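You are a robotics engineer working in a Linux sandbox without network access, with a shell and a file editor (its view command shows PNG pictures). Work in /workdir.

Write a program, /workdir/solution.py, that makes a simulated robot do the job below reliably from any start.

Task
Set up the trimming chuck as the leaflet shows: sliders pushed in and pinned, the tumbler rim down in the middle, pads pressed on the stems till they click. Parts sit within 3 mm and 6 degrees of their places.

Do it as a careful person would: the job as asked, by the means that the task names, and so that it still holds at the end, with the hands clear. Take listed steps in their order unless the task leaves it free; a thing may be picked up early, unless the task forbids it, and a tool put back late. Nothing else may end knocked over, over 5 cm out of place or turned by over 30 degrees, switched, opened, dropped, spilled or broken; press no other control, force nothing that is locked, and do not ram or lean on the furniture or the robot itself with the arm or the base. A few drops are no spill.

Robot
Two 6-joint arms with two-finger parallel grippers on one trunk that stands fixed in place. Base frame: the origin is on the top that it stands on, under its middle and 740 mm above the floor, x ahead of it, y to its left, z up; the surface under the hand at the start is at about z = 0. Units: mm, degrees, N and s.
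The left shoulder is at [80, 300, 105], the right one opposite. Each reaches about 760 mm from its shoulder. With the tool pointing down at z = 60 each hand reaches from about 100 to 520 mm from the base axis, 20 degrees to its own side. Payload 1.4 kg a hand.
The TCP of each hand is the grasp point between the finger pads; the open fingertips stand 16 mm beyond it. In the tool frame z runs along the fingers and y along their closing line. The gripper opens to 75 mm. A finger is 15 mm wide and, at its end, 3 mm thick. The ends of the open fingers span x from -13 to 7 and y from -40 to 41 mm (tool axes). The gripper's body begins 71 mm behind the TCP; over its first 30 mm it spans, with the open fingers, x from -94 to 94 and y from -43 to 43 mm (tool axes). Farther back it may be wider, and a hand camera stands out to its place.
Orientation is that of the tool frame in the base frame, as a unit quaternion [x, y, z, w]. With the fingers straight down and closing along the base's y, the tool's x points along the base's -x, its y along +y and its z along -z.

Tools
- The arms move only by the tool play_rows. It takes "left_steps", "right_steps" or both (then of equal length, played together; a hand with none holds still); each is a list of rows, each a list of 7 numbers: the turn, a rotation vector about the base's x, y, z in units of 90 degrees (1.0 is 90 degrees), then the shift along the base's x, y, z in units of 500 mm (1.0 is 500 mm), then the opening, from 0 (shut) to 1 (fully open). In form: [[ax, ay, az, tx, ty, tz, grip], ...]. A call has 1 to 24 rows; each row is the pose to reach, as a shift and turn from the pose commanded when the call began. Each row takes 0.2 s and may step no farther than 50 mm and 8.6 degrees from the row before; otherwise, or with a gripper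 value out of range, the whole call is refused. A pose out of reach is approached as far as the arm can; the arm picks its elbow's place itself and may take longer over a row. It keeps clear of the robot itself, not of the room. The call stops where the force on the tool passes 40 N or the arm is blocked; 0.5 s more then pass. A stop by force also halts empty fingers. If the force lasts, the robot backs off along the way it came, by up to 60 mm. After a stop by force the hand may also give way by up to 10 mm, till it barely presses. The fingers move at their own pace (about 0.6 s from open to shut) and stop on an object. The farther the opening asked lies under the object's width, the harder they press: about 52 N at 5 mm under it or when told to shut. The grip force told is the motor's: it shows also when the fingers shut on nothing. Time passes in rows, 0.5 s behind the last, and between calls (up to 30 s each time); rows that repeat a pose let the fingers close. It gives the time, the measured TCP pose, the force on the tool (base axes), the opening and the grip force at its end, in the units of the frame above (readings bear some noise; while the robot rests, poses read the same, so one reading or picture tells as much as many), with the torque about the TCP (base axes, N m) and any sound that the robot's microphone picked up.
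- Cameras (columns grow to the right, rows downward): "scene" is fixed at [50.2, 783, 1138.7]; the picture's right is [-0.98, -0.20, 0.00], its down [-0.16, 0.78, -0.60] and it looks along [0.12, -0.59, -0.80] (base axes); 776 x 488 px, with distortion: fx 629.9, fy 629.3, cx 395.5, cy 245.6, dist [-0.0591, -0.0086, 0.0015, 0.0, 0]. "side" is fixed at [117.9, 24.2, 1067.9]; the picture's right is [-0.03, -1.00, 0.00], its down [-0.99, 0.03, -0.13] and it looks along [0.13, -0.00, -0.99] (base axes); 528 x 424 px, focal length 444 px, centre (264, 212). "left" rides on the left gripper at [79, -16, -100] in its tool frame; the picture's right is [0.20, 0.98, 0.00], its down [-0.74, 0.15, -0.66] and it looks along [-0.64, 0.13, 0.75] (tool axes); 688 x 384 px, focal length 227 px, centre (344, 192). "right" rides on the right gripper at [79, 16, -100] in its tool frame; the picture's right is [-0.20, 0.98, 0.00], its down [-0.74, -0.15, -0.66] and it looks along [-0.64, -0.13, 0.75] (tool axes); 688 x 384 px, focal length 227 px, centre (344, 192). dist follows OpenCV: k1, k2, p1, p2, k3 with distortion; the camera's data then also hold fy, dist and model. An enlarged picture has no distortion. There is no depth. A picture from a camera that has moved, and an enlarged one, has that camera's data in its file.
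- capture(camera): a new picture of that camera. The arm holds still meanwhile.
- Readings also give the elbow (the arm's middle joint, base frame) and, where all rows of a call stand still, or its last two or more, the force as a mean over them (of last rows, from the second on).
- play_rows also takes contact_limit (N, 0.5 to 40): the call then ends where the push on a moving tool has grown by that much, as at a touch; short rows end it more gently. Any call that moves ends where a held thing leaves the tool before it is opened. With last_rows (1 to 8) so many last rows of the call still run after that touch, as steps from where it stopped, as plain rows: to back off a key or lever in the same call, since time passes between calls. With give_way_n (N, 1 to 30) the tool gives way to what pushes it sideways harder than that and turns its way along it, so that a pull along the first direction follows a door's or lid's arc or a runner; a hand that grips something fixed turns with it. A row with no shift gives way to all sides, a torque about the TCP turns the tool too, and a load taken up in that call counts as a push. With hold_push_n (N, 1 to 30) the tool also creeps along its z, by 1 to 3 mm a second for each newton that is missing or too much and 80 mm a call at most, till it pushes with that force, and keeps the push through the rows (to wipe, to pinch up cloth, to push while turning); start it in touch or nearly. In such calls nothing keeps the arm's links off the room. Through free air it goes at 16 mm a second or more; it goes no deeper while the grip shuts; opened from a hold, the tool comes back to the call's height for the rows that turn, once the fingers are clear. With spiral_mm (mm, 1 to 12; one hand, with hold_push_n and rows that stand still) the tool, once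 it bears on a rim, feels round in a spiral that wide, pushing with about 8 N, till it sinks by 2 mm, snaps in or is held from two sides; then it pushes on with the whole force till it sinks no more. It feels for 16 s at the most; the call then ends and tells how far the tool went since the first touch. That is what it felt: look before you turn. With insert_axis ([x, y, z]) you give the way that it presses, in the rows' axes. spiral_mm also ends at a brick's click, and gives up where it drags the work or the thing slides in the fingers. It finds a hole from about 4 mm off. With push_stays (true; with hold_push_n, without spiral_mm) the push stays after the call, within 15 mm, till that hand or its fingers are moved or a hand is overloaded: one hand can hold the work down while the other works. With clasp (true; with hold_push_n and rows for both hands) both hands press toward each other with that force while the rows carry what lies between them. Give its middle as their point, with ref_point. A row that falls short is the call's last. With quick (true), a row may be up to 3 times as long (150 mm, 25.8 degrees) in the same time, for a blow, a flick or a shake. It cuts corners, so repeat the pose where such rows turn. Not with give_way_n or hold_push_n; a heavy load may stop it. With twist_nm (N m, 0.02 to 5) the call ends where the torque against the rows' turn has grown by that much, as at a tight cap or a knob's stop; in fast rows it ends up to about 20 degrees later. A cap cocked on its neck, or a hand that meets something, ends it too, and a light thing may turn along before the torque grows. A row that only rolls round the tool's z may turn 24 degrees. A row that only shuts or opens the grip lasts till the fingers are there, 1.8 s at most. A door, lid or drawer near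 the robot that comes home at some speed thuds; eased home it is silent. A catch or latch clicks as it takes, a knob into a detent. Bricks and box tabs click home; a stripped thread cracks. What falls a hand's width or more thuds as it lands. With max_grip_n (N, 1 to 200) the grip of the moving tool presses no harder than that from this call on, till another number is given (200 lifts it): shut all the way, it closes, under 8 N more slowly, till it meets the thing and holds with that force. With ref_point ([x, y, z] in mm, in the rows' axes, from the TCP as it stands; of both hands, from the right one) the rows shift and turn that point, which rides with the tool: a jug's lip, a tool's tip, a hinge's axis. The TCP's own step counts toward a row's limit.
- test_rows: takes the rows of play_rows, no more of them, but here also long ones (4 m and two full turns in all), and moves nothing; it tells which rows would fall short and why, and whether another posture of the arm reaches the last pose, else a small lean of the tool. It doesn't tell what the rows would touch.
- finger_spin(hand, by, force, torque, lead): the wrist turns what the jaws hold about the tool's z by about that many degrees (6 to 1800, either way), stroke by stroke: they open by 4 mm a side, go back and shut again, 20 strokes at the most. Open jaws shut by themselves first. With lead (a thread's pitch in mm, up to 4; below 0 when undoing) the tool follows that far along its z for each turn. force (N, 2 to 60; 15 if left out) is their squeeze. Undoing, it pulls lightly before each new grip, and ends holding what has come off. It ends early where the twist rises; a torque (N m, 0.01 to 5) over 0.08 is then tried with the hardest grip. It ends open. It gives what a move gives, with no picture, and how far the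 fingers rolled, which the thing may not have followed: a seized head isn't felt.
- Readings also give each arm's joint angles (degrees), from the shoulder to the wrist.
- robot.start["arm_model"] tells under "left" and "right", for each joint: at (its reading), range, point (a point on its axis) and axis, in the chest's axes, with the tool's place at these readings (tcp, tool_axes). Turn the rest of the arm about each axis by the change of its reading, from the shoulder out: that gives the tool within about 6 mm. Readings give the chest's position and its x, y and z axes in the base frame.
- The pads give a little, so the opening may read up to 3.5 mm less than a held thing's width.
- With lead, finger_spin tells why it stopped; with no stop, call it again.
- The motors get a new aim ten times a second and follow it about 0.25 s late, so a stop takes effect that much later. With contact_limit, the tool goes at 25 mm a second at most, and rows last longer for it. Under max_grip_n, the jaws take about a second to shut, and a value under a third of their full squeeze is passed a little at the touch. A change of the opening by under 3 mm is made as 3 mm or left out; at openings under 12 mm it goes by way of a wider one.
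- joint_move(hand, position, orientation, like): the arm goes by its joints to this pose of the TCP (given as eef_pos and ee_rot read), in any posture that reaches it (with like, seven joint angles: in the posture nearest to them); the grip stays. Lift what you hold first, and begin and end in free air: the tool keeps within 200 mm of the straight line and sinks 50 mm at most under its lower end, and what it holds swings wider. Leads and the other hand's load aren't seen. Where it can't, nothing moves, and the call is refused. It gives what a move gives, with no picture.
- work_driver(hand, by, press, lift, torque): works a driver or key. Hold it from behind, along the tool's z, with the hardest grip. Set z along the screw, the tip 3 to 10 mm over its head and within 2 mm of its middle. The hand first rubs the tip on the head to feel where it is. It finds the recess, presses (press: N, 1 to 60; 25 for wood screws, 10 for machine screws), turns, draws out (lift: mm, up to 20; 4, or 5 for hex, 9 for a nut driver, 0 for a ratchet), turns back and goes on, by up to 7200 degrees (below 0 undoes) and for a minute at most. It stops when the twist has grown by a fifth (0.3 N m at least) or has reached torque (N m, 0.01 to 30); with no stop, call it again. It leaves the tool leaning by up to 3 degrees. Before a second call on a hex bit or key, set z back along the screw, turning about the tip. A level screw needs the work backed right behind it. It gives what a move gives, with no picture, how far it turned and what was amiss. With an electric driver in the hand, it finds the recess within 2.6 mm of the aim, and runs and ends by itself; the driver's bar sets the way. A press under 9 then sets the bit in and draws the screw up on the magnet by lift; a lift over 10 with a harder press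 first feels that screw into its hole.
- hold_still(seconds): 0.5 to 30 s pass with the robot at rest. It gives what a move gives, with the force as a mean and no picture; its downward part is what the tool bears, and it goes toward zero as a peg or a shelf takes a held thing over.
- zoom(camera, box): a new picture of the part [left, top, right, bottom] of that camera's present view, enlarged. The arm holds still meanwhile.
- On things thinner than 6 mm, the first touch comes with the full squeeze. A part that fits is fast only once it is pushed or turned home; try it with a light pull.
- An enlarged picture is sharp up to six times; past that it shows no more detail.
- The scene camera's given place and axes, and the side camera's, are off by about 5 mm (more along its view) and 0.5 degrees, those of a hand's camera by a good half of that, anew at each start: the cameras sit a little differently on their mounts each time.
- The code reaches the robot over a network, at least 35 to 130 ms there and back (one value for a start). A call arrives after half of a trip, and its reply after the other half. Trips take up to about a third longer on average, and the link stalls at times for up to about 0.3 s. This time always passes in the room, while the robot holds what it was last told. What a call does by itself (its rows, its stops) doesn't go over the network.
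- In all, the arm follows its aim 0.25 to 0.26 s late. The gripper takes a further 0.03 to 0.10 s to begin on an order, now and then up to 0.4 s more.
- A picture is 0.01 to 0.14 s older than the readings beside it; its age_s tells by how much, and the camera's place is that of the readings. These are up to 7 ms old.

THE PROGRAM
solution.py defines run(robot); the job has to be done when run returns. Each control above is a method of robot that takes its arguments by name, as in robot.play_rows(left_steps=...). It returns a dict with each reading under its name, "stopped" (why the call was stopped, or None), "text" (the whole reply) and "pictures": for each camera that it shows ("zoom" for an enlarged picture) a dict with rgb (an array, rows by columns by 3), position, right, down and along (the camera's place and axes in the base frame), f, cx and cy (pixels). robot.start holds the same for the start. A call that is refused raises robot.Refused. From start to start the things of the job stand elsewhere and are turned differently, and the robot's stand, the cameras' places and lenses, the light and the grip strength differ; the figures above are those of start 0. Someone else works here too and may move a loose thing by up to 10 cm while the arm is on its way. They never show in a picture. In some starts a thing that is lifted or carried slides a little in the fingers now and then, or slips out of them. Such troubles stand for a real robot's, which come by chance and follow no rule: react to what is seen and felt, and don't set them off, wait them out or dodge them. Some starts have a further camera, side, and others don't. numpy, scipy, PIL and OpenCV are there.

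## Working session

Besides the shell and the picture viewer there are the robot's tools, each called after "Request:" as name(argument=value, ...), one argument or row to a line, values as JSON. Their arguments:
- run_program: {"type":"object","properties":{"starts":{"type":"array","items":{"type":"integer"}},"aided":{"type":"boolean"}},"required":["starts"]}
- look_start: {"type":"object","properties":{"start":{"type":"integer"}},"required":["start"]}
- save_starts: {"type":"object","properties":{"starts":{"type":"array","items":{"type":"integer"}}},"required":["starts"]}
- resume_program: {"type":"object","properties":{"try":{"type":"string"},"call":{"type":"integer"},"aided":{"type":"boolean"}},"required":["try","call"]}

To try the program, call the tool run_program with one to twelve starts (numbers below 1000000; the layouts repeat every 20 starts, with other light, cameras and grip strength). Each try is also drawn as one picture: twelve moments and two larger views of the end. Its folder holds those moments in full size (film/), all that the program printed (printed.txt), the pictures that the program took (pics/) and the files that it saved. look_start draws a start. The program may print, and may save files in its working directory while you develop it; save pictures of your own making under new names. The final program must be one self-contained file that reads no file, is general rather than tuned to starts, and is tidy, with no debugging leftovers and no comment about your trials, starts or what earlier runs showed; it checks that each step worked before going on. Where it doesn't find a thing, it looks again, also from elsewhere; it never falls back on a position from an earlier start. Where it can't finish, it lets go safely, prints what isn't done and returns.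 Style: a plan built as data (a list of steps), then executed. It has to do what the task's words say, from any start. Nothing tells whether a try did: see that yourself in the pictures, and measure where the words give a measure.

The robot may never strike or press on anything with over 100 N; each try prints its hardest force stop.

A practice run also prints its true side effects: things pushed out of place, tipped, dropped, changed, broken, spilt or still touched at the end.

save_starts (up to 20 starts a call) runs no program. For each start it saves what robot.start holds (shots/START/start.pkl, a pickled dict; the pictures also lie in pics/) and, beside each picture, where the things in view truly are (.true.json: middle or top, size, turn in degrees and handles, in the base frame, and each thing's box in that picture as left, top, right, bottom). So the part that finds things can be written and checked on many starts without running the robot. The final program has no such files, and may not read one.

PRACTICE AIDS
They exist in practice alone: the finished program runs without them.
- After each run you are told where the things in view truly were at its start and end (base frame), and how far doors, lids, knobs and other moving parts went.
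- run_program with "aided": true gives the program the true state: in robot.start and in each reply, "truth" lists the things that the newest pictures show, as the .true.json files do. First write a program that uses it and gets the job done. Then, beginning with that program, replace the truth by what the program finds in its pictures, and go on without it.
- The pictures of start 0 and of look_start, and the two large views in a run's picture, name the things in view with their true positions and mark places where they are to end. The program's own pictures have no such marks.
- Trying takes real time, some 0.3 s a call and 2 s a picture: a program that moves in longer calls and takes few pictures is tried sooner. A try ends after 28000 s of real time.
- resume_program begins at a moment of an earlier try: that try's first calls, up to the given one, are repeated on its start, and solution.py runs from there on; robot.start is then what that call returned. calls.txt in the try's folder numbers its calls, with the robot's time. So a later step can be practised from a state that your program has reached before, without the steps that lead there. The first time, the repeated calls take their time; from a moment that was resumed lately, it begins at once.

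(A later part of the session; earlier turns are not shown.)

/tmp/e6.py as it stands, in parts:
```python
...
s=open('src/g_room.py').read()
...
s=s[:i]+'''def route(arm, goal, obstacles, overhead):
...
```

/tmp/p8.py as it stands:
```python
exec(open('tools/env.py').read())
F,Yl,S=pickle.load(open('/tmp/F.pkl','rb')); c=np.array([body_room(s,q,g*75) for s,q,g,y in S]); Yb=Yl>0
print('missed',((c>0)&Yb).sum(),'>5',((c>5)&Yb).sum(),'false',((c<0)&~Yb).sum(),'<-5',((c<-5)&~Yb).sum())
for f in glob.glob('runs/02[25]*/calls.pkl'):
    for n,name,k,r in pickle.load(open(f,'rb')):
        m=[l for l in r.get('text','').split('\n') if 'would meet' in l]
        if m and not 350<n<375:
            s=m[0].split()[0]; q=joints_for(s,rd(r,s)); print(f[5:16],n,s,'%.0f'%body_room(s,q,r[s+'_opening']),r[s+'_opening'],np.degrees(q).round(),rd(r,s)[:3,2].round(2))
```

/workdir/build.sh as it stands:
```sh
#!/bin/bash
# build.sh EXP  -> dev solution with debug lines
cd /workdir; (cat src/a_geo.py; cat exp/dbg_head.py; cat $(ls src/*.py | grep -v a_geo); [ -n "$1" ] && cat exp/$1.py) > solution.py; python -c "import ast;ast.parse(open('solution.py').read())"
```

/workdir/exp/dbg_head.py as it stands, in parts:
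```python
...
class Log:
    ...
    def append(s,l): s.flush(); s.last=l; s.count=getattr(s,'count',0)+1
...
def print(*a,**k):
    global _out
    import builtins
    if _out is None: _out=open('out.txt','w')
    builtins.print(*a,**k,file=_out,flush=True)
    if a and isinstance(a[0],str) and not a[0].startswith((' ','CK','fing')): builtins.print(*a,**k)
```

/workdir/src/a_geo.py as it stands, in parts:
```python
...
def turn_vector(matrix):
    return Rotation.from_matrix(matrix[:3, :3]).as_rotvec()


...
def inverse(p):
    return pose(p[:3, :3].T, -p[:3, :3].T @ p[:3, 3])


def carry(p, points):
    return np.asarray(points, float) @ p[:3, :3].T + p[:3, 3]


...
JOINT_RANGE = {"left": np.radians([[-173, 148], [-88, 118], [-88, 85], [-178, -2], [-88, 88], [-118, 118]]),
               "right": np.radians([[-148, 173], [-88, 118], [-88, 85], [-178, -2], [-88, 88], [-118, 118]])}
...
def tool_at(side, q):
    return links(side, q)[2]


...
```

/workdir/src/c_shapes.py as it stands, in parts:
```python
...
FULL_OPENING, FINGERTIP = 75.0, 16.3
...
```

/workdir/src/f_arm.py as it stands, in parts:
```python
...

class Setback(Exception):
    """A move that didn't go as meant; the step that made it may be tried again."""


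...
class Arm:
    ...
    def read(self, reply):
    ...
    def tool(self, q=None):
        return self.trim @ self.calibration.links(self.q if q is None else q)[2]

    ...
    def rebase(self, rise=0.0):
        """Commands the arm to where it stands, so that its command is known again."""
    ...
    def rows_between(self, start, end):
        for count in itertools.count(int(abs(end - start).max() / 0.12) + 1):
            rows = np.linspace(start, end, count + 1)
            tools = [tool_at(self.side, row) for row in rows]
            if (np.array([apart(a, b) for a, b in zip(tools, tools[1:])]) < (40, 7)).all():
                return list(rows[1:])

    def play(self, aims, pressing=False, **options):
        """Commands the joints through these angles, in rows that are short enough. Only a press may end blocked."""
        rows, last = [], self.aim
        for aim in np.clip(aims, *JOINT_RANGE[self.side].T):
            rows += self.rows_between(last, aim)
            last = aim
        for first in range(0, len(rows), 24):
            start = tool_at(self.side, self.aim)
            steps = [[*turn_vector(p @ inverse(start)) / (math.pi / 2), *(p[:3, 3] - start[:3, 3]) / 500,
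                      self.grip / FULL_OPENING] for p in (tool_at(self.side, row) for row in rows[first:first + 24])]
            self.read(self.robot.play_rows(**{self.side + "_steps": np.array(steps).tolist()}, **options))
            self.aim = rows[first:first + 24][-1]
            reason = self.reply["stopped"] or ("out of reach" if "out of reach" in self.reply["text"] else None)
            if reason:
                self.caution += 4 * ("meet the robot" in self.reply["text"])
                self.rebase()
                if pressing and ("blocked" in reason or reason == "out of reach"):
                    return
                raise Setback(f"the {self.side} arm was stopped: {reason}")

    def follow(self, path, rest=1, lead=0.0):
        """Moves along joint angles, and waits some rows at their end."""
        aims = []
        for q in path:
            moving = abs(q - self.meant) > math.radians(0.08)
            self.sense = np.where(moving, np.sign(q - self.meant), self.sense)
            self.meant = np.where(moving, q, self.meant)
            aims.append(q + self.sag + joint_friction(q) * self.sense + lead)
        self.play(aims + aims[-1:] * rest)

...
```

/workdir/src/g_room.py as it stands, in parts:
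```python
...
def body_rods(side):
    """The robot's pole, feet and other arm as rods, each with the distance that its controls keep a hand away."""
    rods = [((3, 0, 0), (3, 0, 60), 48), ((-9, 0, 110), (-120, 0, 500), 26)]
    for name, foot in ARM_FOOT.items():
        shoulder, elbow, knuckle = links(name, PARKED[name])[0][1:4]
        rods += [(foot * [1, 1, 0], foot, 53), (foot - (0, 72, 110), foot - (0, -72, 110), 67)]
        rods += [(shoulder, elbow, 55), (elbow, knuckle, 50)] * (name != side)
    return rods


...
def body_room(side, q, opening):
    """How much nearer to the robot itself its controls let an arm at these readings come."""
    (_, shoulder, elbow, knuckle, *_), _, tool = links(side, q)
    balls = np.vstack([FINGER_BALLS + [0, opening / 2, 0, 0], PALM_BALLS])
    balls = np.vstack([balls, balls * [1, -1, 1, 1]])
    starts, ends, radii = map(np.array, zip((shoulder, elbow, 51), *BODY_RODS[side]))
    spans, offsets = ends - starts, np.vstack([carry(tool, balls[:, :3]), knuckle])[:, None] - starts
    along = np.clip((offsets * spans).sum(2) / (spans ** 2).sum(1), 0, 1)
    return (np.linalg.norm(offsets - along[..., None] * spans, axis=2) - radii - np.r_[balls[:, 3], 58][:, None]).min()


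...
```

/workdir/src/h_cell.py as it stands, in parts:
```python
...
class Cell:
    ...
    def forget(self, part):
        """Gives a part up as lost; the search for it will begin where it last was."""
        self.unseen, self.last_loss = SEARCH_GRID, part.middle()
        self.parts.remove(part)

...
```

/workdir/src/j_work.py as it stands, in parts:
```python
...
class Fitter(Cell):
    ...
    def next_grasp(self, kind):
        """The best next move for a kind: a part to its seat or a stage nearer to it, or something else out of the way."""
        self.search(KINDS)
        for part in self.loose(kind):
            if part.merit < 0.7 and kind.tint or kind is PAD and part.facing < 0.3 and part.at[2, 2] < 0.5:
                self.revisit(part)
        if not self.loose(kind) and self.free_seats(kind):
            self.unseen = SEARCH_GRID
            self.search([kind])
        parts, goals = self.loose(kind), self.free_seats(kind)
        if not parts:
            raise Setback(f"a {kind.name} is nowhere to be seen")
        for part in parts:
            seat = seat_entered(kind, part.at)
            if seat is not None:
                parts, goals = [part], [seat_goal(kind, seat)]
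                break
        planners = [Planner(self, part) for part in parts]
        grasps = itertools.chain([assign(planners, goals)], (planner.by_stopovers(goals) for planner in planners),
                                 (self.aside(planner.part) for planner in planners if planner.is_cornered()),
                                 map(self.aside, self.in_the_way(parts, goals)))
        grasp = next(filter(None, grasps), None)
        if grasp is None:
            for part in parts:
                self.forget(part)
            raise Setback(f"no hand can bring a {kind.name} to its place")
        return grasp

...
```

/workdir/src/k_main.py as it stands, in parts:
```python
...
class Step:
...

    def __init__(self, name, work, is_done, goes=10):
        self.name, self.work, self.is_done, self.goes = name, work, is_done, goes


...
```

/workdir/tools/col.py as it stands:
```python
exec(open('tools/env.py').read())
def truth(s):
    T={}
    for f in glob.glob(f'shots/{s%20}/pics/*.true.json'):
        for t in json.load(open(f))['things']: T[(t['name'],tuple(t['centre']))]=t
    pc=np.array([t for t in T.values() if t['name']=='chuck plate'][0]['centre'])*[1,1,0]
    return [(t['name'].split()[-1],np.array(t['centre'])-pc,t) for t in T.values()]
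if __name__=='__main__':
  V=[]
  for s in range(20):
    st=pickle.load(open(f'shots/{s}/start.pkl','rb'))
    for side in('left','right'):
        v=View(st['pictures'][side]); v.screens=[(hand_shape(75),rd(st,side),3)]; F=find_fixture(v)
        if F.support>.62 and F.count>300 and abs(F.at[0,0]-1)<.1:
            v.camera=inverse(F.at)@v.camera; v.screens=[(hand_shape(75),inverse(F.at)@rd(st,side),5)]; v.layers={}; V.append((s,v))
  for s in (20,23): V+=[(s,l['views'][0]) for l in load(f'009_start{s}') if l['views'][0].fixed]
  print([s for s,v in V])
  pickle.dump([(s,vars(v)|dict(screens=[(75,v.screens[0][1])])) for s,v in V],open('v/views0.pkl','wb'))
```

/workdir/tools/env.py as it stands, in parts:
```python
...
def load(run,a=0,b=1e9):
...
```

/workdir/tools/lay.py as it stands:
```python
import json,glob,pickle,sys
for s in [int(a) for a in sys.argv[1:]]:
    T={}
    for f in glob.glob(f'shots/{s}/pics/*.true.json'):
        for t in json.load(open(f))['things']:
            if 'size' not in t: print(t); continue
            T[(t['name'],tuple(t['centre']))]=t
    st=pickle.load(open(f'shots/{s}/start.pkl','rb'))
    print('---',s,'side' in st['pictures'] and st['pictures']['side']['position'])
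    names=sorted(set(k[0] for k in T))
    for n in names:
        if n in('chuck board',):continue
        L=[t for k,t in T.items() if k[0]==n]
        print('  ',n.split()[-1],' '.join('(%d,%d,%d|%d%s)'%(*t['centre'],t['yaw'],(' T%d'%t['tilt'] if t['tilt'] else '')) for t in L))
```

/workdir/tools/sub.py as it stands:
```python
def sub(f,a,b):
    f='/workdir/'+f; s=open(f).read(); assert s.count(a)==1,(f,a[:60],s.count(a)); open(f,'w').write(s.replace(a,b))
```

```bash
cd /workdir; python3 - <<'E'
exec(open('/workdir/tools/sub.py').read())
sub('src/g_room.py','''np.vstack([carry(tool, balls[:, :3]), knuckle])[:, None] - starts''','''np.vstack([carry(tool, balls[:, :3]), knuckle, (elbow + knuckle) / 2])[:, None] - starts''')
sub('src/g_room.py','''np.r_[balls[:, 3], 58][:, None]''','''np.r_[balls[:, 3], 58, 25][:, None]''')
sub('src/g_room.py','''rods += [(shoulder, elbow, 55), (elbow, knuckle, 50)]''','''rods += [(shoulder, elbow, 70), (elbow, knuckle, 85)]''')
sub('src/g_room.py','''[((3, 0, 0), (3, 0, 60), 48), ((-9, 0, 110), (-120, 0, 500), 26)]''','''[((3, 0, 0), (3, 0, 60), 48), ((-9, 0, 110), (-120, 0, 500), 26), ((-50, 0, 280), (-120, 0, 500), 50)]''')
E
python3 /tmp/p8.py | head -6;  python3 - <<'E'
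import pickle,numpy as np
F,Yl,S=pickle.load(open('/tmp/F.pkl','rb')); q=np.degrees([s[1] for s in S]); print('ok q2 max',np.sort(q[Yl==0,2])[-12:].round(), 'bad',np.sort(q[Yl>0,2])[-12:].round())
E
(python3 tools/pl.py 3 5 6 7 > /tmp/pl1.txt 2>&1 &) ; sed -i 's/R=about(Z,t\[.yaw.\])@about(Y,t\[.tilt.\])$/R=about(Z,t["yaw"]+90)@about(Y,t["tilt"])/' tools/pl.py; grep -n "yaw" tools/pl.py | head -3; python3 tools/lay.py 3 6 7 11 16 19 9| grep "pad\|tumb\|---" | cut -c1-110
```

```text
missed 90 >5 31 false 585 <-5 351
025_start31 325 right 0 62.8 [101. -16.  53. -26. -21.  74.] [ 0.39 -0.11 -0.91]
025_start31 334 right 1 62.8 [100. -13.  52. -26. -21.  74.] [ 0.39 -0.15 -0.91]
025_start31 345 left -3 63.6 [-95.  37. -22. -21.  37.  90.] [ 0.59 -0.13 -0.8 ]
025_start31 348 left -4 72.4 [-95.  37. -22. -20.  37.  91.] [ 0.59 -0.13 -0.8 ]
025_start36 98 left 5 37.1 [-45.  -5.  43. -29.   1.  -4.] [-0.1   0.12 -0.99]
ok q2 max [78. 78. 78. 78. 78. 79. 80. 80. 80. 80. 81. 81.] bad [72. 72. 72. 72. 73. 73. 74. 75. 77. 78. 80. 80.]
4:    R=about(Z,t["yaw"])
6:        if abs(t['tilt'])>60: R=about(Z,t["yaw"]+90)@about(Y,t["tilt"])
15:    n,c,t=([x for x in T if x[0]=='leaflet']+[(0,np.array([270,0,0]),dict(yaw=-90))])[0]; R=about(Z,t['yaw']+90); cell.leaflet=pose(R,c*[1,1,0]-R@[96,0,0])
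--- 3 [-95.9 582.1 834. ]
   pad (516,-110,17|-95 T90) (421,-180,17|-178 T90) (314,-105,22|90)
   tumbler (260,-40,55|-90)
--- 6 [-6.480e+01  3.000e-01  1.024e+03]
   pad (506,-244,17|-80 T36) (445,-269,17|132 T44) (196,-194,17|91 T90)
   tumbler (237,-114,55|5)
--- 7 [-4.6800e+01  1.0000e-01  1.0059e+03]
   pad (473,-253,22|84) (407,-280,17|177 T90) (285,-181,22|-7)
   tumbler (130,-140,24|78 T95)
--- 11 [  91.  -116.2 1046.4]
   pad (478,-220,22|-165) (398,-198,22|91) (314,-205,22|90)
   tumbler (152,-153,24|-96 T95)
--- 16 [  41.7 -138.5 1034.7]
   pad (515,-173,17|-93 T90) (484,-250,22|155) (320,-229,22|-168)
   tumbler (131,-154,24|89 T95)
--- 19 [-230.7  225.9 1343.3]
   pad (440,-291,22|-22) (431,-358,22|26) (267,-263,22|-171)
   tumbler (137,-231,48|151 T16)
--- 9 [-139.8 -417.5  843.3]
   pad (478,-219,22|150) (334,-270,17|100 T38) (230,-189,22|159)
   tumbler (227,-119,55|102)
```

```bash
cd /workdir; pkill -f tools/pl.py; sed -i 's/t\["yaw"\]+90/t["yaw"]+float(os.environ.get("SG",90))/' tools/pl.py; (SG=-90 python3 tools/pl.py 3 6 7 11 16 > /tmp/pl1.txt 2>&1 &) ; SG=90 timeout 570 python3 tools/pl.py 3 5 6 7 11 16 19 > /tmp/pl2.txt 2>&1; cat /tmp/pl1.txt /tmp/pl2.txt | sed 's/ pi2.*st0[LR]:[0-9]*\/[-0-9]*//; s/ pi0.*st0[LR]:[0-9]*\/[-0-9]*//' | cut -c1-250
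```

```text
[('slider', 408), ('pin', 126), ('stem', 126), ('tumbler', 165), ('pad', 86)]
3 7s sl0L:2/-0 sl2L:2/-0 sl1L:4/-0 pi0L:3/-0 tu0L:2/10 pa0L:4/10 pa2L:10/-50 pa1L:11/-55
6 8s sl1L:2/-0 sl2L:3/-0 sl0L:3/10 tu0L:3/20 pa0R:5/20 pa1R:9/20 pa2R:11/70
7 8s sl1L:2/-0 sl2L:2/-0 sl0L:3/10 tu0R:10/60 pa0R:5/20 pa1R:5/20 pa2R:11/70
11 15s sl2L:2/-0 sl1L:3/-0 sl0L:3/10 tu[-95,-150 T0]R:12/-55 tu0L:3/20 pa2R:3/10 pa1R:5/20 pa0R:5/20
16 8s sl1L:3/-0 sl0L:3/10 sl2L:3/-10 tu0R:10/60 pa2R:3/10 pa0R:5/20 pa1L:13/-45
[('slider', 408), ('pin', 126), ('stem', 126), ('tumbler', 165), ('pad', 86)]
3 11s sl0L:2/-0 sl2L:2/-0 sl1L:4/-0 pi0L:3/-0 tu0L:2/10 pa0L:4/10 pa2R:8/55 pa[-81,-5 T40]R:21/100 pa1L:5/-10
5 13s sl1L:2/-0 sl0L:3/10 sl[-95,-280 T22]R:14/-50 sl2R:2/-0 tu0L:3/20 pa2R:3/10 pa1R:5/20 pa0R:9/50
6 8s sl1L:2/-0 sl2L:3/-0 sl0L:3/10 tu0L:3/20 pa2R:4/20 pa0R:8/40 pa1L:12/-55
7 16s sl1L:2/-0 sl2L:2/-0 sl0L:3/10 tu[-95,227 T16]L:14/-70 tu0L:3/20 pa0R:5/20 pa1R:5/20 pa2R:8/55
11 7s sl2L:2/-0 sl1L:3/-0 sl0L:3/10 tu0R:10/60 pa2R:3/10 pa1R:5/20 pa0R:5/20
16 21s sl1L:3/-0 sl0L:3/10 sl2L:3/-10 tu[-95,215 T0]L:14/-60 tu0L:3/20 pa2R:3/10 pa1R:5/20 pa[-81,-5 T40]R:21/100 pa0L:6/30
19 9s sl1L:2/10 sl0L:3/10 sl2R:3/-10 tu0L:10/60 pa2R:3/-0 pa1R:3/-0 pa0R:3/10
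```

```bash
cd /workdir; python3 - <<'E'
exec(open('/workdir/tools/sub.py').read())
s=open('src/f_arm.py').read()
a=s.index('    def play(self'); b=s.index('    def follow(self')
s=s[:a]+'''    def send(self, rows, options):
        """Plays some rows of joint angles; gives why they were cut short, or None."""
        start = tool_at(self.side, self.aim)
        steps = [[*turn_vector(p @ inverse(start)) / (math.pi / 2), *(p[:3, 3] - start[:3, 3]) / 500,
                  self.grip / FULL_OPENING] for p in (tool_at(self.side, row) for row in rows)]
        self.read(self.robot.play_rows(**{self.side + "_steps": np.array(steps).tolist()}, **options))
        self.aim = rows[-1]
        self.caution += 4 * ("would meet" in self.reply["text"])
        return self.reply["stopped"] or (OUT_OF_REACH if OUT_OF_REACH in self.reply["text"] else None)

    def play(self, aims, may_fall_short=False, **options):
        """Commands the joints through these angles. Where they prove out of reach, it goes back the way it came."""
        rows = [self.aim]
        for aim in np.clip(aims, *JOINT_RANGE[self.side].T):
            rows += self.rows_between(rows[-1], aim)
        for first in range(1, len(rows), 24):
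            reason = self.send(rows[first:first + 24], options)
            if reason:
                self.rebase()
                if may_fall_short and ("blocked" in reason or reason == OUT_OF_REACH):
                    return
                if reason == OUT_OF_REACH:
                    self.mishaps.append(self.tool(rows[-1]))
                    reached = abs(rows[:first + 24] - self.q).sum(1).argmin()
                    self.play(rows[max(reached - 1, 0)::-1], True)
                    self.meant = self.aim
                raise Setback(f"the {self.side} arm was stopped: {reason}")

'''+s[b:]
s=s.replace('''

class Setback''','''OUT_OF_REACH = "out of reach"


class Setback''').replace('])}\n\nOUT_OF','])}\nOUT_OF')
open('src/f_arm.py','w').write(s)
sub('src/j_work.py','''            for part in parts:
                self.forget(part)
            raise''','''            for part in parts:
                self.forget(part)
            for arm in self.arms:
                arm.caution = max(arm.caution - 6, -12)
            raise''')
sub('src/k_main.py','goes=10)','goes=12)')
E
sed -n 1,12p src/f_arm.py; python3 - <<'E'
import numpy as np
print(np.clip([],*np.zeros((2,6))) if 0 else '')
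E
grep -n "def follow" -A10 src/f_arm.py | tail -3
```

```text
# ---------------------------------------------------------------- moving an arm

PARKED = {"left": np.radians([30, -22, 20, -24, 0, 0]), "right": np.radians([-30, -22, 20, -24, 0, 0])}
OUT_OF_REACH = "out of reach"


class Setback(Exception):
    """A move that didn't go as meant; the step that made it may be tried again."""



133-        self.play(aims + aims[-1:] * rest)
134-
135-    def glide(self, goal, step=10, rest=1):
```

```bash
cd /workdir; python3 - <<'E'
exec(open('/workdir/tools/sub.py').read())
sub('src/f_arm.py','np.clip(aims, *JOINT','np.clip(np.reshape(aims, (-1, 6)), *JOINT')
E
./build.sh wrap
```

```text
(no output)
```

Request:
run_program(
  starts=[51,56,63],
)

```text
start 51: the program ran to its end; ended at 619 s after 437 calls; force stops 0; side effects: none; picture: runs/027_start51/film.png
truly, at the start (base frame, mm): jaw slider middle [462.0, 216.0, 26.0], turned -119.0 degrees; locking pin middle [445.0, 315.0, 30.0], turned -90.0 degrees; jaw stem middle [445.0, -125.0, 42.0], turned -90.0 degrees; jaw slider middle [360.0, 225.0, 26.0], turned 0.0 degrees; locking pin middle [390.0, 315.0, 30.0], turned -90.0 degrees; jaw stem middle [395.0, -125.0, 42.0], turned -90.0 degrees; jaw slider middle [272.0, 225.0, 26.0], turned 0.0 degrees; locking pin middle [264.0, 291.0, 29.0], turned 97.0 degrees; jaw stem middle [345.0, -125.0, 42.0], turned -90.0 degrees; upturned tumbler middle [152.0, -153.0, 24.0], turned -96.0 degrees; jaw pad middle [478.0, -220.0, 22.0], turned -165.0 degrees; jaw pad middle [398.0, -198.0, 22.0], turned 91.0 degrees; jaw pad middle [314.0, -205.0, 22.0], turned 90.0 degrees; chuck plate middle [355.0, 50.0, 28.0], turned -90.0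 degrees; chuck board middle [355.0, 50.0, 14.0], turned -90.0 degrees; chuck leaflet middle [633.0, 133.0, 133.0], turned -93.0 degrees
truly, at the end (base frame, mm): jaw slider middle [326.0, 101.0, 50.0], turned 119.0 degrees; locking pin middle [429.0, 50.0, 46.0], turned -101.0 degrees; jaw stem middle [396.0, 50.0, 74.0], turned -75.0 degrees; jaw slider middle [414.0, 50.0, 50.0], turned 0.0 degrees; locking pin middle [318.0, -14.0, 46.0], turned 156.0 degrees; jaw stem middle [335.0, 85.0, 74.0], turned -60.0 degrees; jaw slider middle [325.0, -1.0, 50.0], turned -120.0 degrees; locking pin middle [318.0, 114.0, 46.0], turned 31.0 degrees; jaw stem middle [334.0, 14.0, 74.0], turned -74.0 degrees; upturned tumbler middle [355.0, 50.0, 71.0], turned 85.0 degrees; jaw pad middle [396.0, 50.0, 102.0], turned -162.0 degrees; jaw pad middle [334.0, 14.0, 102.0], turned 133.0 degrees; jaw pad middle [335.0, 85.0, 102.0], turned 105.0 degrees; orange t-shirt middle [364.0, 632.0, 32.0], its own corners (two of the hem, then the upper outer ends) [[359.0, 711.0, 1.0], [369.0, 639.0, 1.0], [266.0, 582.0, 1.0], [441.0, 687.0, 1.0]], the middle of its top edge [342.0, 548.0, 5.0], 21% lying open; chuck plate middle [355.0, 50.0, 28.0], turned -90.0 degrees; chuck board middle [355.0, 50.0, 14.0], turned -90.0 degrees
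The chuck is set up.

start 56: the program ran to its end; ended at 696 s after 474 calls; force stops 0; side effects: none; picture: runs/027_start56/film.png
truly, at the start (base frame, mm): jaw slider middle [460.0, 256.0, 26.0], turned -118.0 degrees; locking pin middle [445.0, 315.0, 30.0], turned -90.0 degrees; jaw stem middle [445.0, -125.0, 42.0], turned -90.0 degrees; jaw slider middle [360.0, 225.0, 26.0], turned 0.0 degrees; locking pin middle [390.0, 315.0, 30.0], turned -90.0 degrees; jaw stem middle [395.0, -125.0, 42.0], turned -90.0 degrees; jaw slider middle [182.0, 193.0, 14.0], turned -50.0 degrees; locking pin middle [335.0, 315.0, 30.0], turned -90.0 degrees; jaw stem middle [345.0, -125.0, 42.0], turned -90.0 degrees; upturned tumbler middle [131.0, -154.0, 24.0], turned 89.0 degrees; jaw pad middle [515.0, -173.0, 17.0], turned -93.0 degrees; jaw pad middle [484.0, -250.0, 22.0], turned 155.0 degrees; jaw pad middle [320.0, -229.0, 22.0], turned -168.0 degrees; chuck plate middle [355.0, 50.0, 28.0], turned -90.0 degrees; chuck board middle [355.0, 50.0, 14.0], turned -90.0 degrees; chuck leaflet middle [631.0, 129.0, 133.0], turned -88.0 degrees
truly, at the end (base frame, mm): jaw slider middle [325.0, 101.0, 50.0], turned 120.0 degrees; locking pin middle [318.0, -14.0, 46.0], turned 155.0 degrees; jaw stem middle [396.0, 50.0, 74.0], turned -75.0 degrees; jaw slider middle [414.0, 50.0, 50.0], turned 0.0 degrees; locking pin middle [318.0, 114.0, 46.0], turned -154.0 degrees; jaw stem middle [334.0, 85.0, 74.0], turned -60.0 degrees; jaw slider middle [325.0, -1.0, 50.0], turned -120.0 degrees; locking pin middle [429.0, 50.0, 46.0], turned -97.0 degrees; jaw stem middle [334.0, 15.0, 74.0], turned -76.0 degrees; upturned tumbler middle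 [355.0, 51.0, 71.0], turned -180.0 degrees; jaw pad middle [334.0, 85.0, 102.0], turned -105.0 degrees; jaw pad middle [334.0, 15.0, 102.0], turned -147.0 degrees; jaw pad middle [396.0, 50.0, 102.0], turned -153.0 degrees; orange t-shirt middle [364.0, 632.0, 32.0], its own corners (two of the hem, then the upper outer ends) [[359.0, 711.0, 1.0], [369.0, 639.0, 1.0], [266.0, 582.0, 1.0], [441.0, 687.0, 1.0]], the middle of its top edge [342.0, 548.0, 5.0], 21% lying open; chuck plate middle [355.0, 50.0, 28.0], turned -90.0 degrees; chuck board middle [355.0, 50.0, 14.0], turned -90.0 degrees
Trouble with 'push slider 3 in': the left arm was stopped: out of reach
The chuck is set up.

start 63: the program ran to its end; ended at 685 s after 454 calls; force stops 0; side effects: none; picture: runs/027_start63/film.png
truly, at the start (base frame, mm): jaw slider middle [448.0, 325.0, 26.0], turned 0.0 degrees; locking pin middle [445.0, 415.0, 30.0], turned -90.0 degrees; jaw stem middle [445.0, -25.0, 42.0], turned -90.0 degrees; jaw slider middle [360.0, 325.0, 26.0], turned 0.0 degrees; locking pin middle [390.0, 415.0, 30.0], turned -90.0 degrees; jaw stem middle [395.0, -25.0, 42.0], turned -90.0 degrees; jaw slider middle [185.0, 0.0, 14.0], turned -91.0 degrees; locking pin middle [335.0, 415.0, 30.0], turned -90.0 degrees; jaw stem middle [345.0, -25.0, 42.0], turned -90.0 degrees; upturned tumbler middle [260.0, -40.0, 55.0], turned -90.0 degrees; jaw pad middle [516.0, -110.0, 17.0], turned -95.0 degrees; jaw pad middle [421.0, -180.0, 17.0], turned -178.0 degrees; jaw pad middle [314.0, -105.0, 22.0], turned 90.0 degrees; chuck plate middle [355.0, 150.0, 28.0], turned -90.0 degrees; chuck board middle [355.0, 150.0, 14.0], turned -90.0 degrees; chuck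 leaflet middle [625.0, 180.0, 133.0], turned -90.0 degrees
truly, at the end (base frame, mm): jaw slider middle [326.0, 99.0, 50.0], turned -120.0 degrees; locking pin middle [318.0, 86.0, 46.0], turned 136.0 degrees; jaw stem middle [335.0, 115.0, 74.0], turned -75.0 degrees; jaw slider middle [414.0, 150.0, 50.0], turned 1.0 degrees; locking pin middle [429.0, 150.0, 46.0], turned -135.0 degrees; jaw stem middle [335.0, 186.0, 74.0], turned -59.0 degrees; jaw slider middle [326.0, 201.0, 50.0], turned 121.0 degrees; locking pin middle [318.0, 214.0, 46.0], turned -15.0 degrees; jaw stem middle [396.0, 150.0, 74.0], turned -60.0 degrees; upturned tumbler middle [355.0, 151.0, 71.0], turned -29.0 degrees; jaw pad middle [335.0, 186.0, 102.0], turned -43.0 degrees; jaw pad middle [335.0, 115.0, 102.0], turned -47.0 degrees; jaw pad middle [396.0, 150.0, 102.0], turned 124.0 degrees; chuck plate middle [355.0, 150.0, 28.0], turned -90.0 degrees; chuck board middle [355.0, 150.0, 14.0], turned -90.0 degrees; orange t-shirt middle [364.0, 732.0, 32.0], its own corners (two of the hem, then the upper outer ends) [[359.0, 811.0, 1.0], [369.0, 739.0, 1.0], [266.0, 682.0, 1.0], [441.0, 787.0, 1.0]], the middle of its top edge [342.0, 648.0, 5.0], 21% lying open
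The chuck is set up.
```

```bash
cd /workdir; cp -r src src_027
```

```text
(no output)
```

Request:
run_program(
  starts=[66,67,68,77,79],
)

```text
start 66: the program ran to its end; ended at 745 s after 463 calls; force stops 0; side effects: none; picture: runs/028_start66/film.png
truly, at the start (base frame, mm): jaw slider middle [454.0, 239.0, 26.0], turned -27.0 degrees; locking pin middle [445.0, 315.0, 30.0], turned -90.0 degrees; jaw stem middle [445.0, -125.0, 42.0], turned -90.0 degrees; jaw slider middle [342.0, 224.0, 26.0], turned 115.0 degrees; locking pin middle [390.0, 315.0, 30.0], turned -90.0 degrees; jaw stem middle [395.0, -125.0, 42.0], turned -90.0 degrees; jaw slider middle [181.0, 213.0, 14.0], turned 177.0 degrees; locking pin middle [335.0, 315.0, 30.0], turned -90.0 degrees; jaw stem middle [345.0, -125.0, 42.0], turned -90.0 degrees; upturned tumbler middle [237.0, -114.0, 55.0], turned 5.0 degrees; jaw pad middle [506.0, -244.0, 17.0], turned -80.0 degrees; jaw pad middle [445.0, -269.0, 17.0], turned 132.0 degrees; jaw pad middle [196.0, -194.0, 17.0], turned 91.0 degrees; chuck plate middle [355.0, 50.0, 28.0], turned -90.0 degrees; chuck board middle [355.0, 50.0, 14.0], turned -90.0 degrees; chuck leaflet middle [618.0, 74.0, 133.0], turned -89.0 degrees
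truly, at the end (base frame, mm): jaw slider middle [414.0, 50.0, 50.0], turned 0.0 degrees; locking pin middle [429.0, 50.0, 46.0], turned -105.0 degrees; jaw stem middle [396.0, 50.0, 74.0], turned -76.0 degrees; jaw slider middle [325.0, 101.0, 50.0], turned 120.0 degrees; locking pin middle [318.0, 114.0, 46.0], turned -149.0 degrees; jaw stem middle [334.0, 86.0, 74.0], turned -60.0 degrees; jaw slider middle [325.0, -1.0, 50.0], turned -120.0 degrees; locking pin middle [318.0, -14.0, 46.0], turned 158.0 degrees; jaw stem middle [334.0, 15.0, 74.0], turned -75.0 degrees; upturned tumbler middle [354.0, 51.0, 71.0], turned 21.0 degrees; jaw pad middle [396.0, 50.0, 102.0], turned -71.0 degrees; jaw pad middle [334.0, 15.0, 102.0], turned -65.0 degrees; jaw pad middle [334.0, 86.0, 102.0], turned 153.0 degrees; orange t-shirt middle [364.0, 632.0, 32.0], its own corners (two of the hem, then the upper outer ends) [[359.0, 711.0, 1.0], [369.0, 639.0, 1.0], [266.0, 582.0, 1.0], [441.0, 687.0, 1.0]], the middle of its top edge [342.0, 548.0, 5.0], 21% lying open; chuck plate middle [355.0, 50.0, 28.0], turned -90.0 degrees; chuck board middle [355.0, 50.0, 14.0], turned -90.0 degrees
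Trouble with 'press pad 3 on till it clicks': the left arm was stopped: out of reach
Trouble with 'press pad 3 on till it clicks': the left arm was stopped: out of reach
The chuck is set up.

start 67: the program ran to its end; ended at 704 s after 472 calls; force stops 0; side effects: none; picture: runs/028_start67/film.png
truly, at the start (base frame, mm): jaw slider middle [448.0, 225.0, 26.0], turned 0.0 degrees; locking pin middle [445.0, 315.0, 30.0], turned -90.0 degrees; jaw stem middle [445.0, -125.0, 42.0], turned -90.0 degrees; jaw slider middle [360.0, 225.0, 26.0], turned 0.0 degrees; locking pin middle [390.0, 315.0, 30.0], turned -90.0 degrees; jaw stem middle [395.0, -125.0, 42.0], turned -90.0 degrees; jaw slider middle [272.0, 211.0, 26.0], turned 92.0 degrees; locking pin middle [335.0, 315.0, 30.0], turned -90.0 degrees; jaw stem middle [345.0, -125.0, 42.0], turned -90.0 degrees; upturned tumbler middle [130.0, -140.0, 24.0], turned 78.0 degrees; jaw pad middle [473.0, -253.0, 22.0], turned 84.0 degrees; jaw pad middle [407.0, -280.0, 17.0], turned 177.0 degrees; jaw pad middle [285.0, -181.0, 22.0], turned -7.0 degrees; chuck plate middle [355.0, 50.0, 28.0], turned -90.0 degrees; chuck board middle [355.0, 50.0, 14.0], turned -90.0 degrees; chuck leaflet middle [627.0, 61.0, 133.0], turned -85.0 degrees
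truly, at the end (base frame, mm): jaw slider middle [414.0, 50.0, 50.0], turned 0.0 degrees; locking pin middle [318.0, 114.0, 46.0], turned -151.0 degrees; jaw stem middle [395.0, 50.0, 74.0], turned -75.0 degrees; jaw slider middle [326.0, -1.0, 50.0], turned -120.0 degrees; locking pin middle [429.0, 50.0, 46.0], turned -59.0 degrees; jaw stem middle [334.0, 85.0, 74.0], turned -59.0 degrees; jaw slider middle [325.0, 101.0, 50.0], turned 120.0 degrees; locking pin middle [318.0, -14.0, 46.0], turned 119.0 degrees; jaw stem middle [335.0, 15.0, 74.0], turned -75.0 degrees; upturned tumbler middle [355.0, 51.0, 71.0], turned 174.0 degrees; jaw pad middle [334.0, 85.0, 102.0], turned 172.0 degrees; jaw pad middle [335.0, 15.0, 102.0], turned -78.0 degrees; jaw pad middle [395.0, 50.0, 102.0], turned -17.0 degrees; orange t-shirt middle [364.0, 632.0, 32.0], its own corners (two of the hem, then the upper outer ends) [[359.0, 711.0, 1.0], [369.0, 639.0, 1.0], [266.0, 582.0, 1.0], [441.0, 687.0, 1.0]], the middle of its top edge [342.0, 548.0, 5.0], 21% lying open; chuck plate middle [355.0, 50.0, 28.0], turned -90.0 degrees; chuck board middle [355.0, 50.0, 14.0], turned -90.0 degrees
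Trouble with 'set the tumbler rim down in the middle': the left arm was stopped: out of reach
Trouble with 'set the tumbler rim down in the middle': no free way for the left arm
The chuck is set up.

start 68: the program ran to its end; ended at 601 s after 414 calls; force stops 0; side effects: none; picture: runs/028_start68/film.png
truly, at the start (base frame, mm): jaw slider middle [428.0, 209.0, 26.0], turned -166.0 degrees; locking pin middle [395.0, 265.0, 30.0], turned -90.0 degrees; jaw stem middle [395.0, -175.0, 42.0], turned -90.0 degrees; jaw slider middle [310.0, 175.0, 26.0], turned 0.0 degrees; locking pin middle [340.0, 265.0, 30.0], turned -90.0 degrees; jaw stem middle [345.0, -175.0, 42.0], turned -90.0 degrees; jaw slider middle [160.0, 180.0, 25.0], turned 43.0 degrees; locking pin middle [285.0, 265.0, 30.0], turned -90.0 degrees; jaw stem middle [295.0, -175.0, 42.0], turned -90.0 degrees; upturned tumbler middle [127.0, -187.0, 43.0], turned 130.0 degrees; jaw pad middle [427.0, -321.0, 17.0], turned 50.0 degrees; jaw pad middle [317.0, -276.0, 22.0], turned -93.0 degrees; jaw pad middle [231.0, -220.0, 22.0], turned -41.0 degrees; orange t-shirt middle [314.0, 582.0, 32.0], its own corners (two of the hem, then the upper outer ends) [[309.0, 661.0, 1.0], [319.0, 589.0, 1.0], [216.0, 532.0, 1.0], [391.0, 637.0, 1.0]], the middle of its top edge [292.0, 498.0, 5.0], 21% lying open; chuck plate middle [305.0, 0.0, 28.0], turned -90.0 degrees; chuck board middle [305.0, 0.0, 14.0], turned -90.0 degrees
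truly, at the end (base frame, mm): jaw slider middle [276.0, -51.0, 50.0], turned -120.0 degrees; locking pin middle [268.0, 64.0, 46.0], turned -140.0 degrees; jaw stem middle [285.0, -36.0, 74.0], turned -59.0 degrees; jaw slider middle [364.0, 0.0, 50.0], turned 0.0 degrees; locking pin middle [268.0, -64.0, 46.0], turned 173.0 degrees; jaw stem middle [346.0, 0.0, 74.0], turned -75.0 degrees; jaw slider middle [275.0, 51.0, 50.0], turned 120.0 degrees; locking pin middle [379.0, 0.0, 46.0], turned -81.0 degrees; jaw stem middle [284.0, 35.0, 74.0], turned -60.0 degrees; upturned tumbler middle [305.0, 1.0, 71.0], turned 159.0 degrees; jaw pad middle [346.0, 0.0, 102.0], turned 163.0 degrees; jaw pad middle [284.0, 35.0, 102.0], turned 45.0 degrees; jaw pad middle [285.0, -36.0, 102.0], turned -11.0 degrees; orange t-shirt middle [314.0, 582.0, 32.0], its own corners (two of the hem, then the upper outer ends) [[309.0, 661.0, 1.0], [319.0, 589.0, 1.0], [216.0, 532.0, 1.0], [391.0, 637.0, 1.0]], the middle of its top edge [292.0, 498.0, 5.0], 21% lying open; chuck plate middle [305.0, 0.0, 28.0], turned -90.0 degrees; chuck board middle [305.0, 0.0, 14.0], turned -90.0 degrees
The chuck is set up.

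start 77: the program ran to its end; ended at 622 s after 428 calls; force stops 0; side effects: none; picture: runs/028_start77/film.png
truly, at the start (base frame, mm): jaw slider middle [511.0, 134.0, 19.0], turned -90.0 degrees; locking pin middle [500.0, 299.0, 17.0], turned 173.0 degrees; jaw stem middle [445.0, -125.0, 42.0], turned -90.0 degrees; jaw slider middle [349.0, 251.0, 26.0], turned -117.0 degrees; locking pin middle [425.0, 292.0, 29.0], turned -32.0 degrees; jaw stem middle [395.0, -125.0, 42.0], turned -90.0 degrees; jaw slider middle [198.0, 232.0, 21.0], turned -119.0 degrees; locking pin middle [335.0, 315.0, 30.0], turned -90.0 degrees; jaw stem middle [345.0, -125.0, 42.0], turned -90.0 degrees; upturned tumbler middle [182.0, -108.0, 43.0], turned 19.0 degrees; jaw pad middle [464.0, -173.0, 22.0], turned -134.0 degrees; jaw pad middle [479.0, -258.0, 22.0], turned -48.0 degrees; jaw pad middle [263.0, -189.0, 22.0], turned -139.0 degrees; chuck plate middle [355.0, 50.0, 28.0], turned -90.0 degrees; chuck board middle [355.0, 50.0, 14.0], turned -90.0 degrees; chuck leaflet middle [635.0, 50.0, 133.0], turned -90.0 degrees
truly, at the end (base frame, mm): jaw slider middle [325.0, -1.0, 50.0], turned -120.0 degrees; locking pin middle [318.0, 114.0, 46.0], turned 111.0 degrees; jaw stem middle [395.0, 50.0, 74.0], turned -75.0 degrees; jaw slider middle [325.0, 101.0, 50.0], turned 120.0 degrees; locking pin middle [429.0, 50.0, 46.0], turned -122.0 degrees; jaw stem middle [334.0, 85.0, 74.0], turned -60.0 degrees; jaw slider middle [414.0, 50.0, 50.0], turned 0.0 degrees; locking pin middle [318.0, -14.0, 46.0], turned 150.0 degrees; jaw stem middle [334.0, 15.0, 74.0], turned -75.0 degrees; upturned tumbler middle [354.0, 51.0, 71.0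], turned 34.0 degrees; jaw pad middle [334.0, 15.0, 102.0], turned -120.0 degrees; jaw pad middle [395.0, 50.0, 102.0], turned -30.0 degrees; jaw pad middle [334.0, 85.0, 102.0], turned -118.0 degrees; orange t-shirt middle [364.0, 632.0, 32.0], its own corners (two of the hem, then the upper outer ends) [[359.0, 711.0, 1.0], [369.0, 639.0, 1.0], [266.0, 582.0, 1.0], [441.0, 687.0, 1.0]], the middle of its top edge [342.0, 548.0, 5.0], 21% lying open; chuck plate middle [355.0, 50.0, 28.0], turned -90.0 degrees; chuck board middle [355.0, 50.0, 14.0], turned -90.0 degrees
Trouble with 'push slider 2 in': the left arm was stopped: out of reach
The chuck is set up.

start 79: the program ran to its end; ended at 586 s after 414 calls; force stops 0; side effects: none; picture: runs/028_start79/film.png
truly, at the start (base frame, mm): jaw slider middle [411.0, 125.0, 26.0], turned 59.0 degrees; locking pin middle [433.0, 215.0, 29.0], turned -179.0 degrees; jaw stem middle [395.0, -225.0, 42.0], turned -90.0 degrees; jaw slider middle [330.0, 129.0, 26.0], turned 156.0 degrees; locking pin middle [340.0, 215.0, 30.0], turned -90.0 degrees; jaw stem middle [345.0, -225.0, 42.0], turned -90.0 degrees; jaw slider middle [247.0, 139.0, 26.0], turned 146.0 degrees; locking pin middle [285.0, 215.0, 30.0], turned -90.0 degrees; jaw stem middle [295.0, -225.0, 42.0], turned -90.0 degrees; upturned tumbler middle [137.0, -231.0, 48.0], turned 151.0 degrees; jaw pad middle [440.0, -291.0, 22.0], turned -22.0 degrees; jaw pad middle [431.0, -358.0, 22.0], turned 26.0 degrees; jaw pad middle [267.0, -263.0, 22.0], turned -171.0 degrees; orange t-shirt middle [314.0, 532.0, 32.0], its own corners (two of the hem, then the upper outer ends) [[309.0, 611.0, 1.0], [319.0, 539.0, 1.0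], [216.0, 482.0, 1.0], [391.0, 587.0, 1.0]], the middle of its top edge [292.0, 448.0, 5.0], 21% lying open; chuck plate middle [305.0, -50.0, 28.0], turned -90.0 degrees; chuck board middle [305.0, -50.0, 14.0], turned -90.0 degrees
truly, at the end (base frame, mm): jaw slider middle [364.0, -50.0, 50.0], turned 0.0 degrees; locking pin middle [268.0, 14.0, 46.0], turned 120.0 degrees; jaw stem middle [285.0, -85.0, 74.0], turned -60.0 degrees; jaw slider middle [275.0, 2.0, 50.0], turned 120.0 degrees; locking pin middle [268.0, -114.0, 46.0], turned 160.0 degrees; jaw stem middle [346.0, -50.0, 74.0], turned -59.0 degrees; jaw slider middle [276.0, -101.0, 50.0], turned -120.0 degrees; locking pin middle [379.0, -50.0, 46.0], turned -70.0 degrees; jaw stem middle [284.0, -14.0, 74.0], turned -44.0 degrees; upturned tumbler middle [306.0, -50.0, 71.0], turned -147.0 degrees; jaw pad middle [346.0, -50.0, 102.0], turned -8.0 degrees; jaw pad middle [285.0, -85.0, 102.0], turned 92.0 degrees; jaw pad middle [284.0, -14.0, 102.0], turned -95.0 degrees; orange t-shirt middle [314.0, 532.0, 32.0], its own corners (two of the hem, then the upper outer ends) [[309.0, 611.0, 1.0], [319.0, 539.0, 1.0], [216.0, 482.0, 1.0], [391.0, 587.0, 1.0]], the middle of its top edge [292.0, 448.0, 5.0], 21% lying open; chuck plate middle [305.0, -50.0, 28.0], turned -90.0 degrees; chuck board middle [305.0, -50.0, 14.0], turned -90.0 degrees
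The chuck is set up.
```

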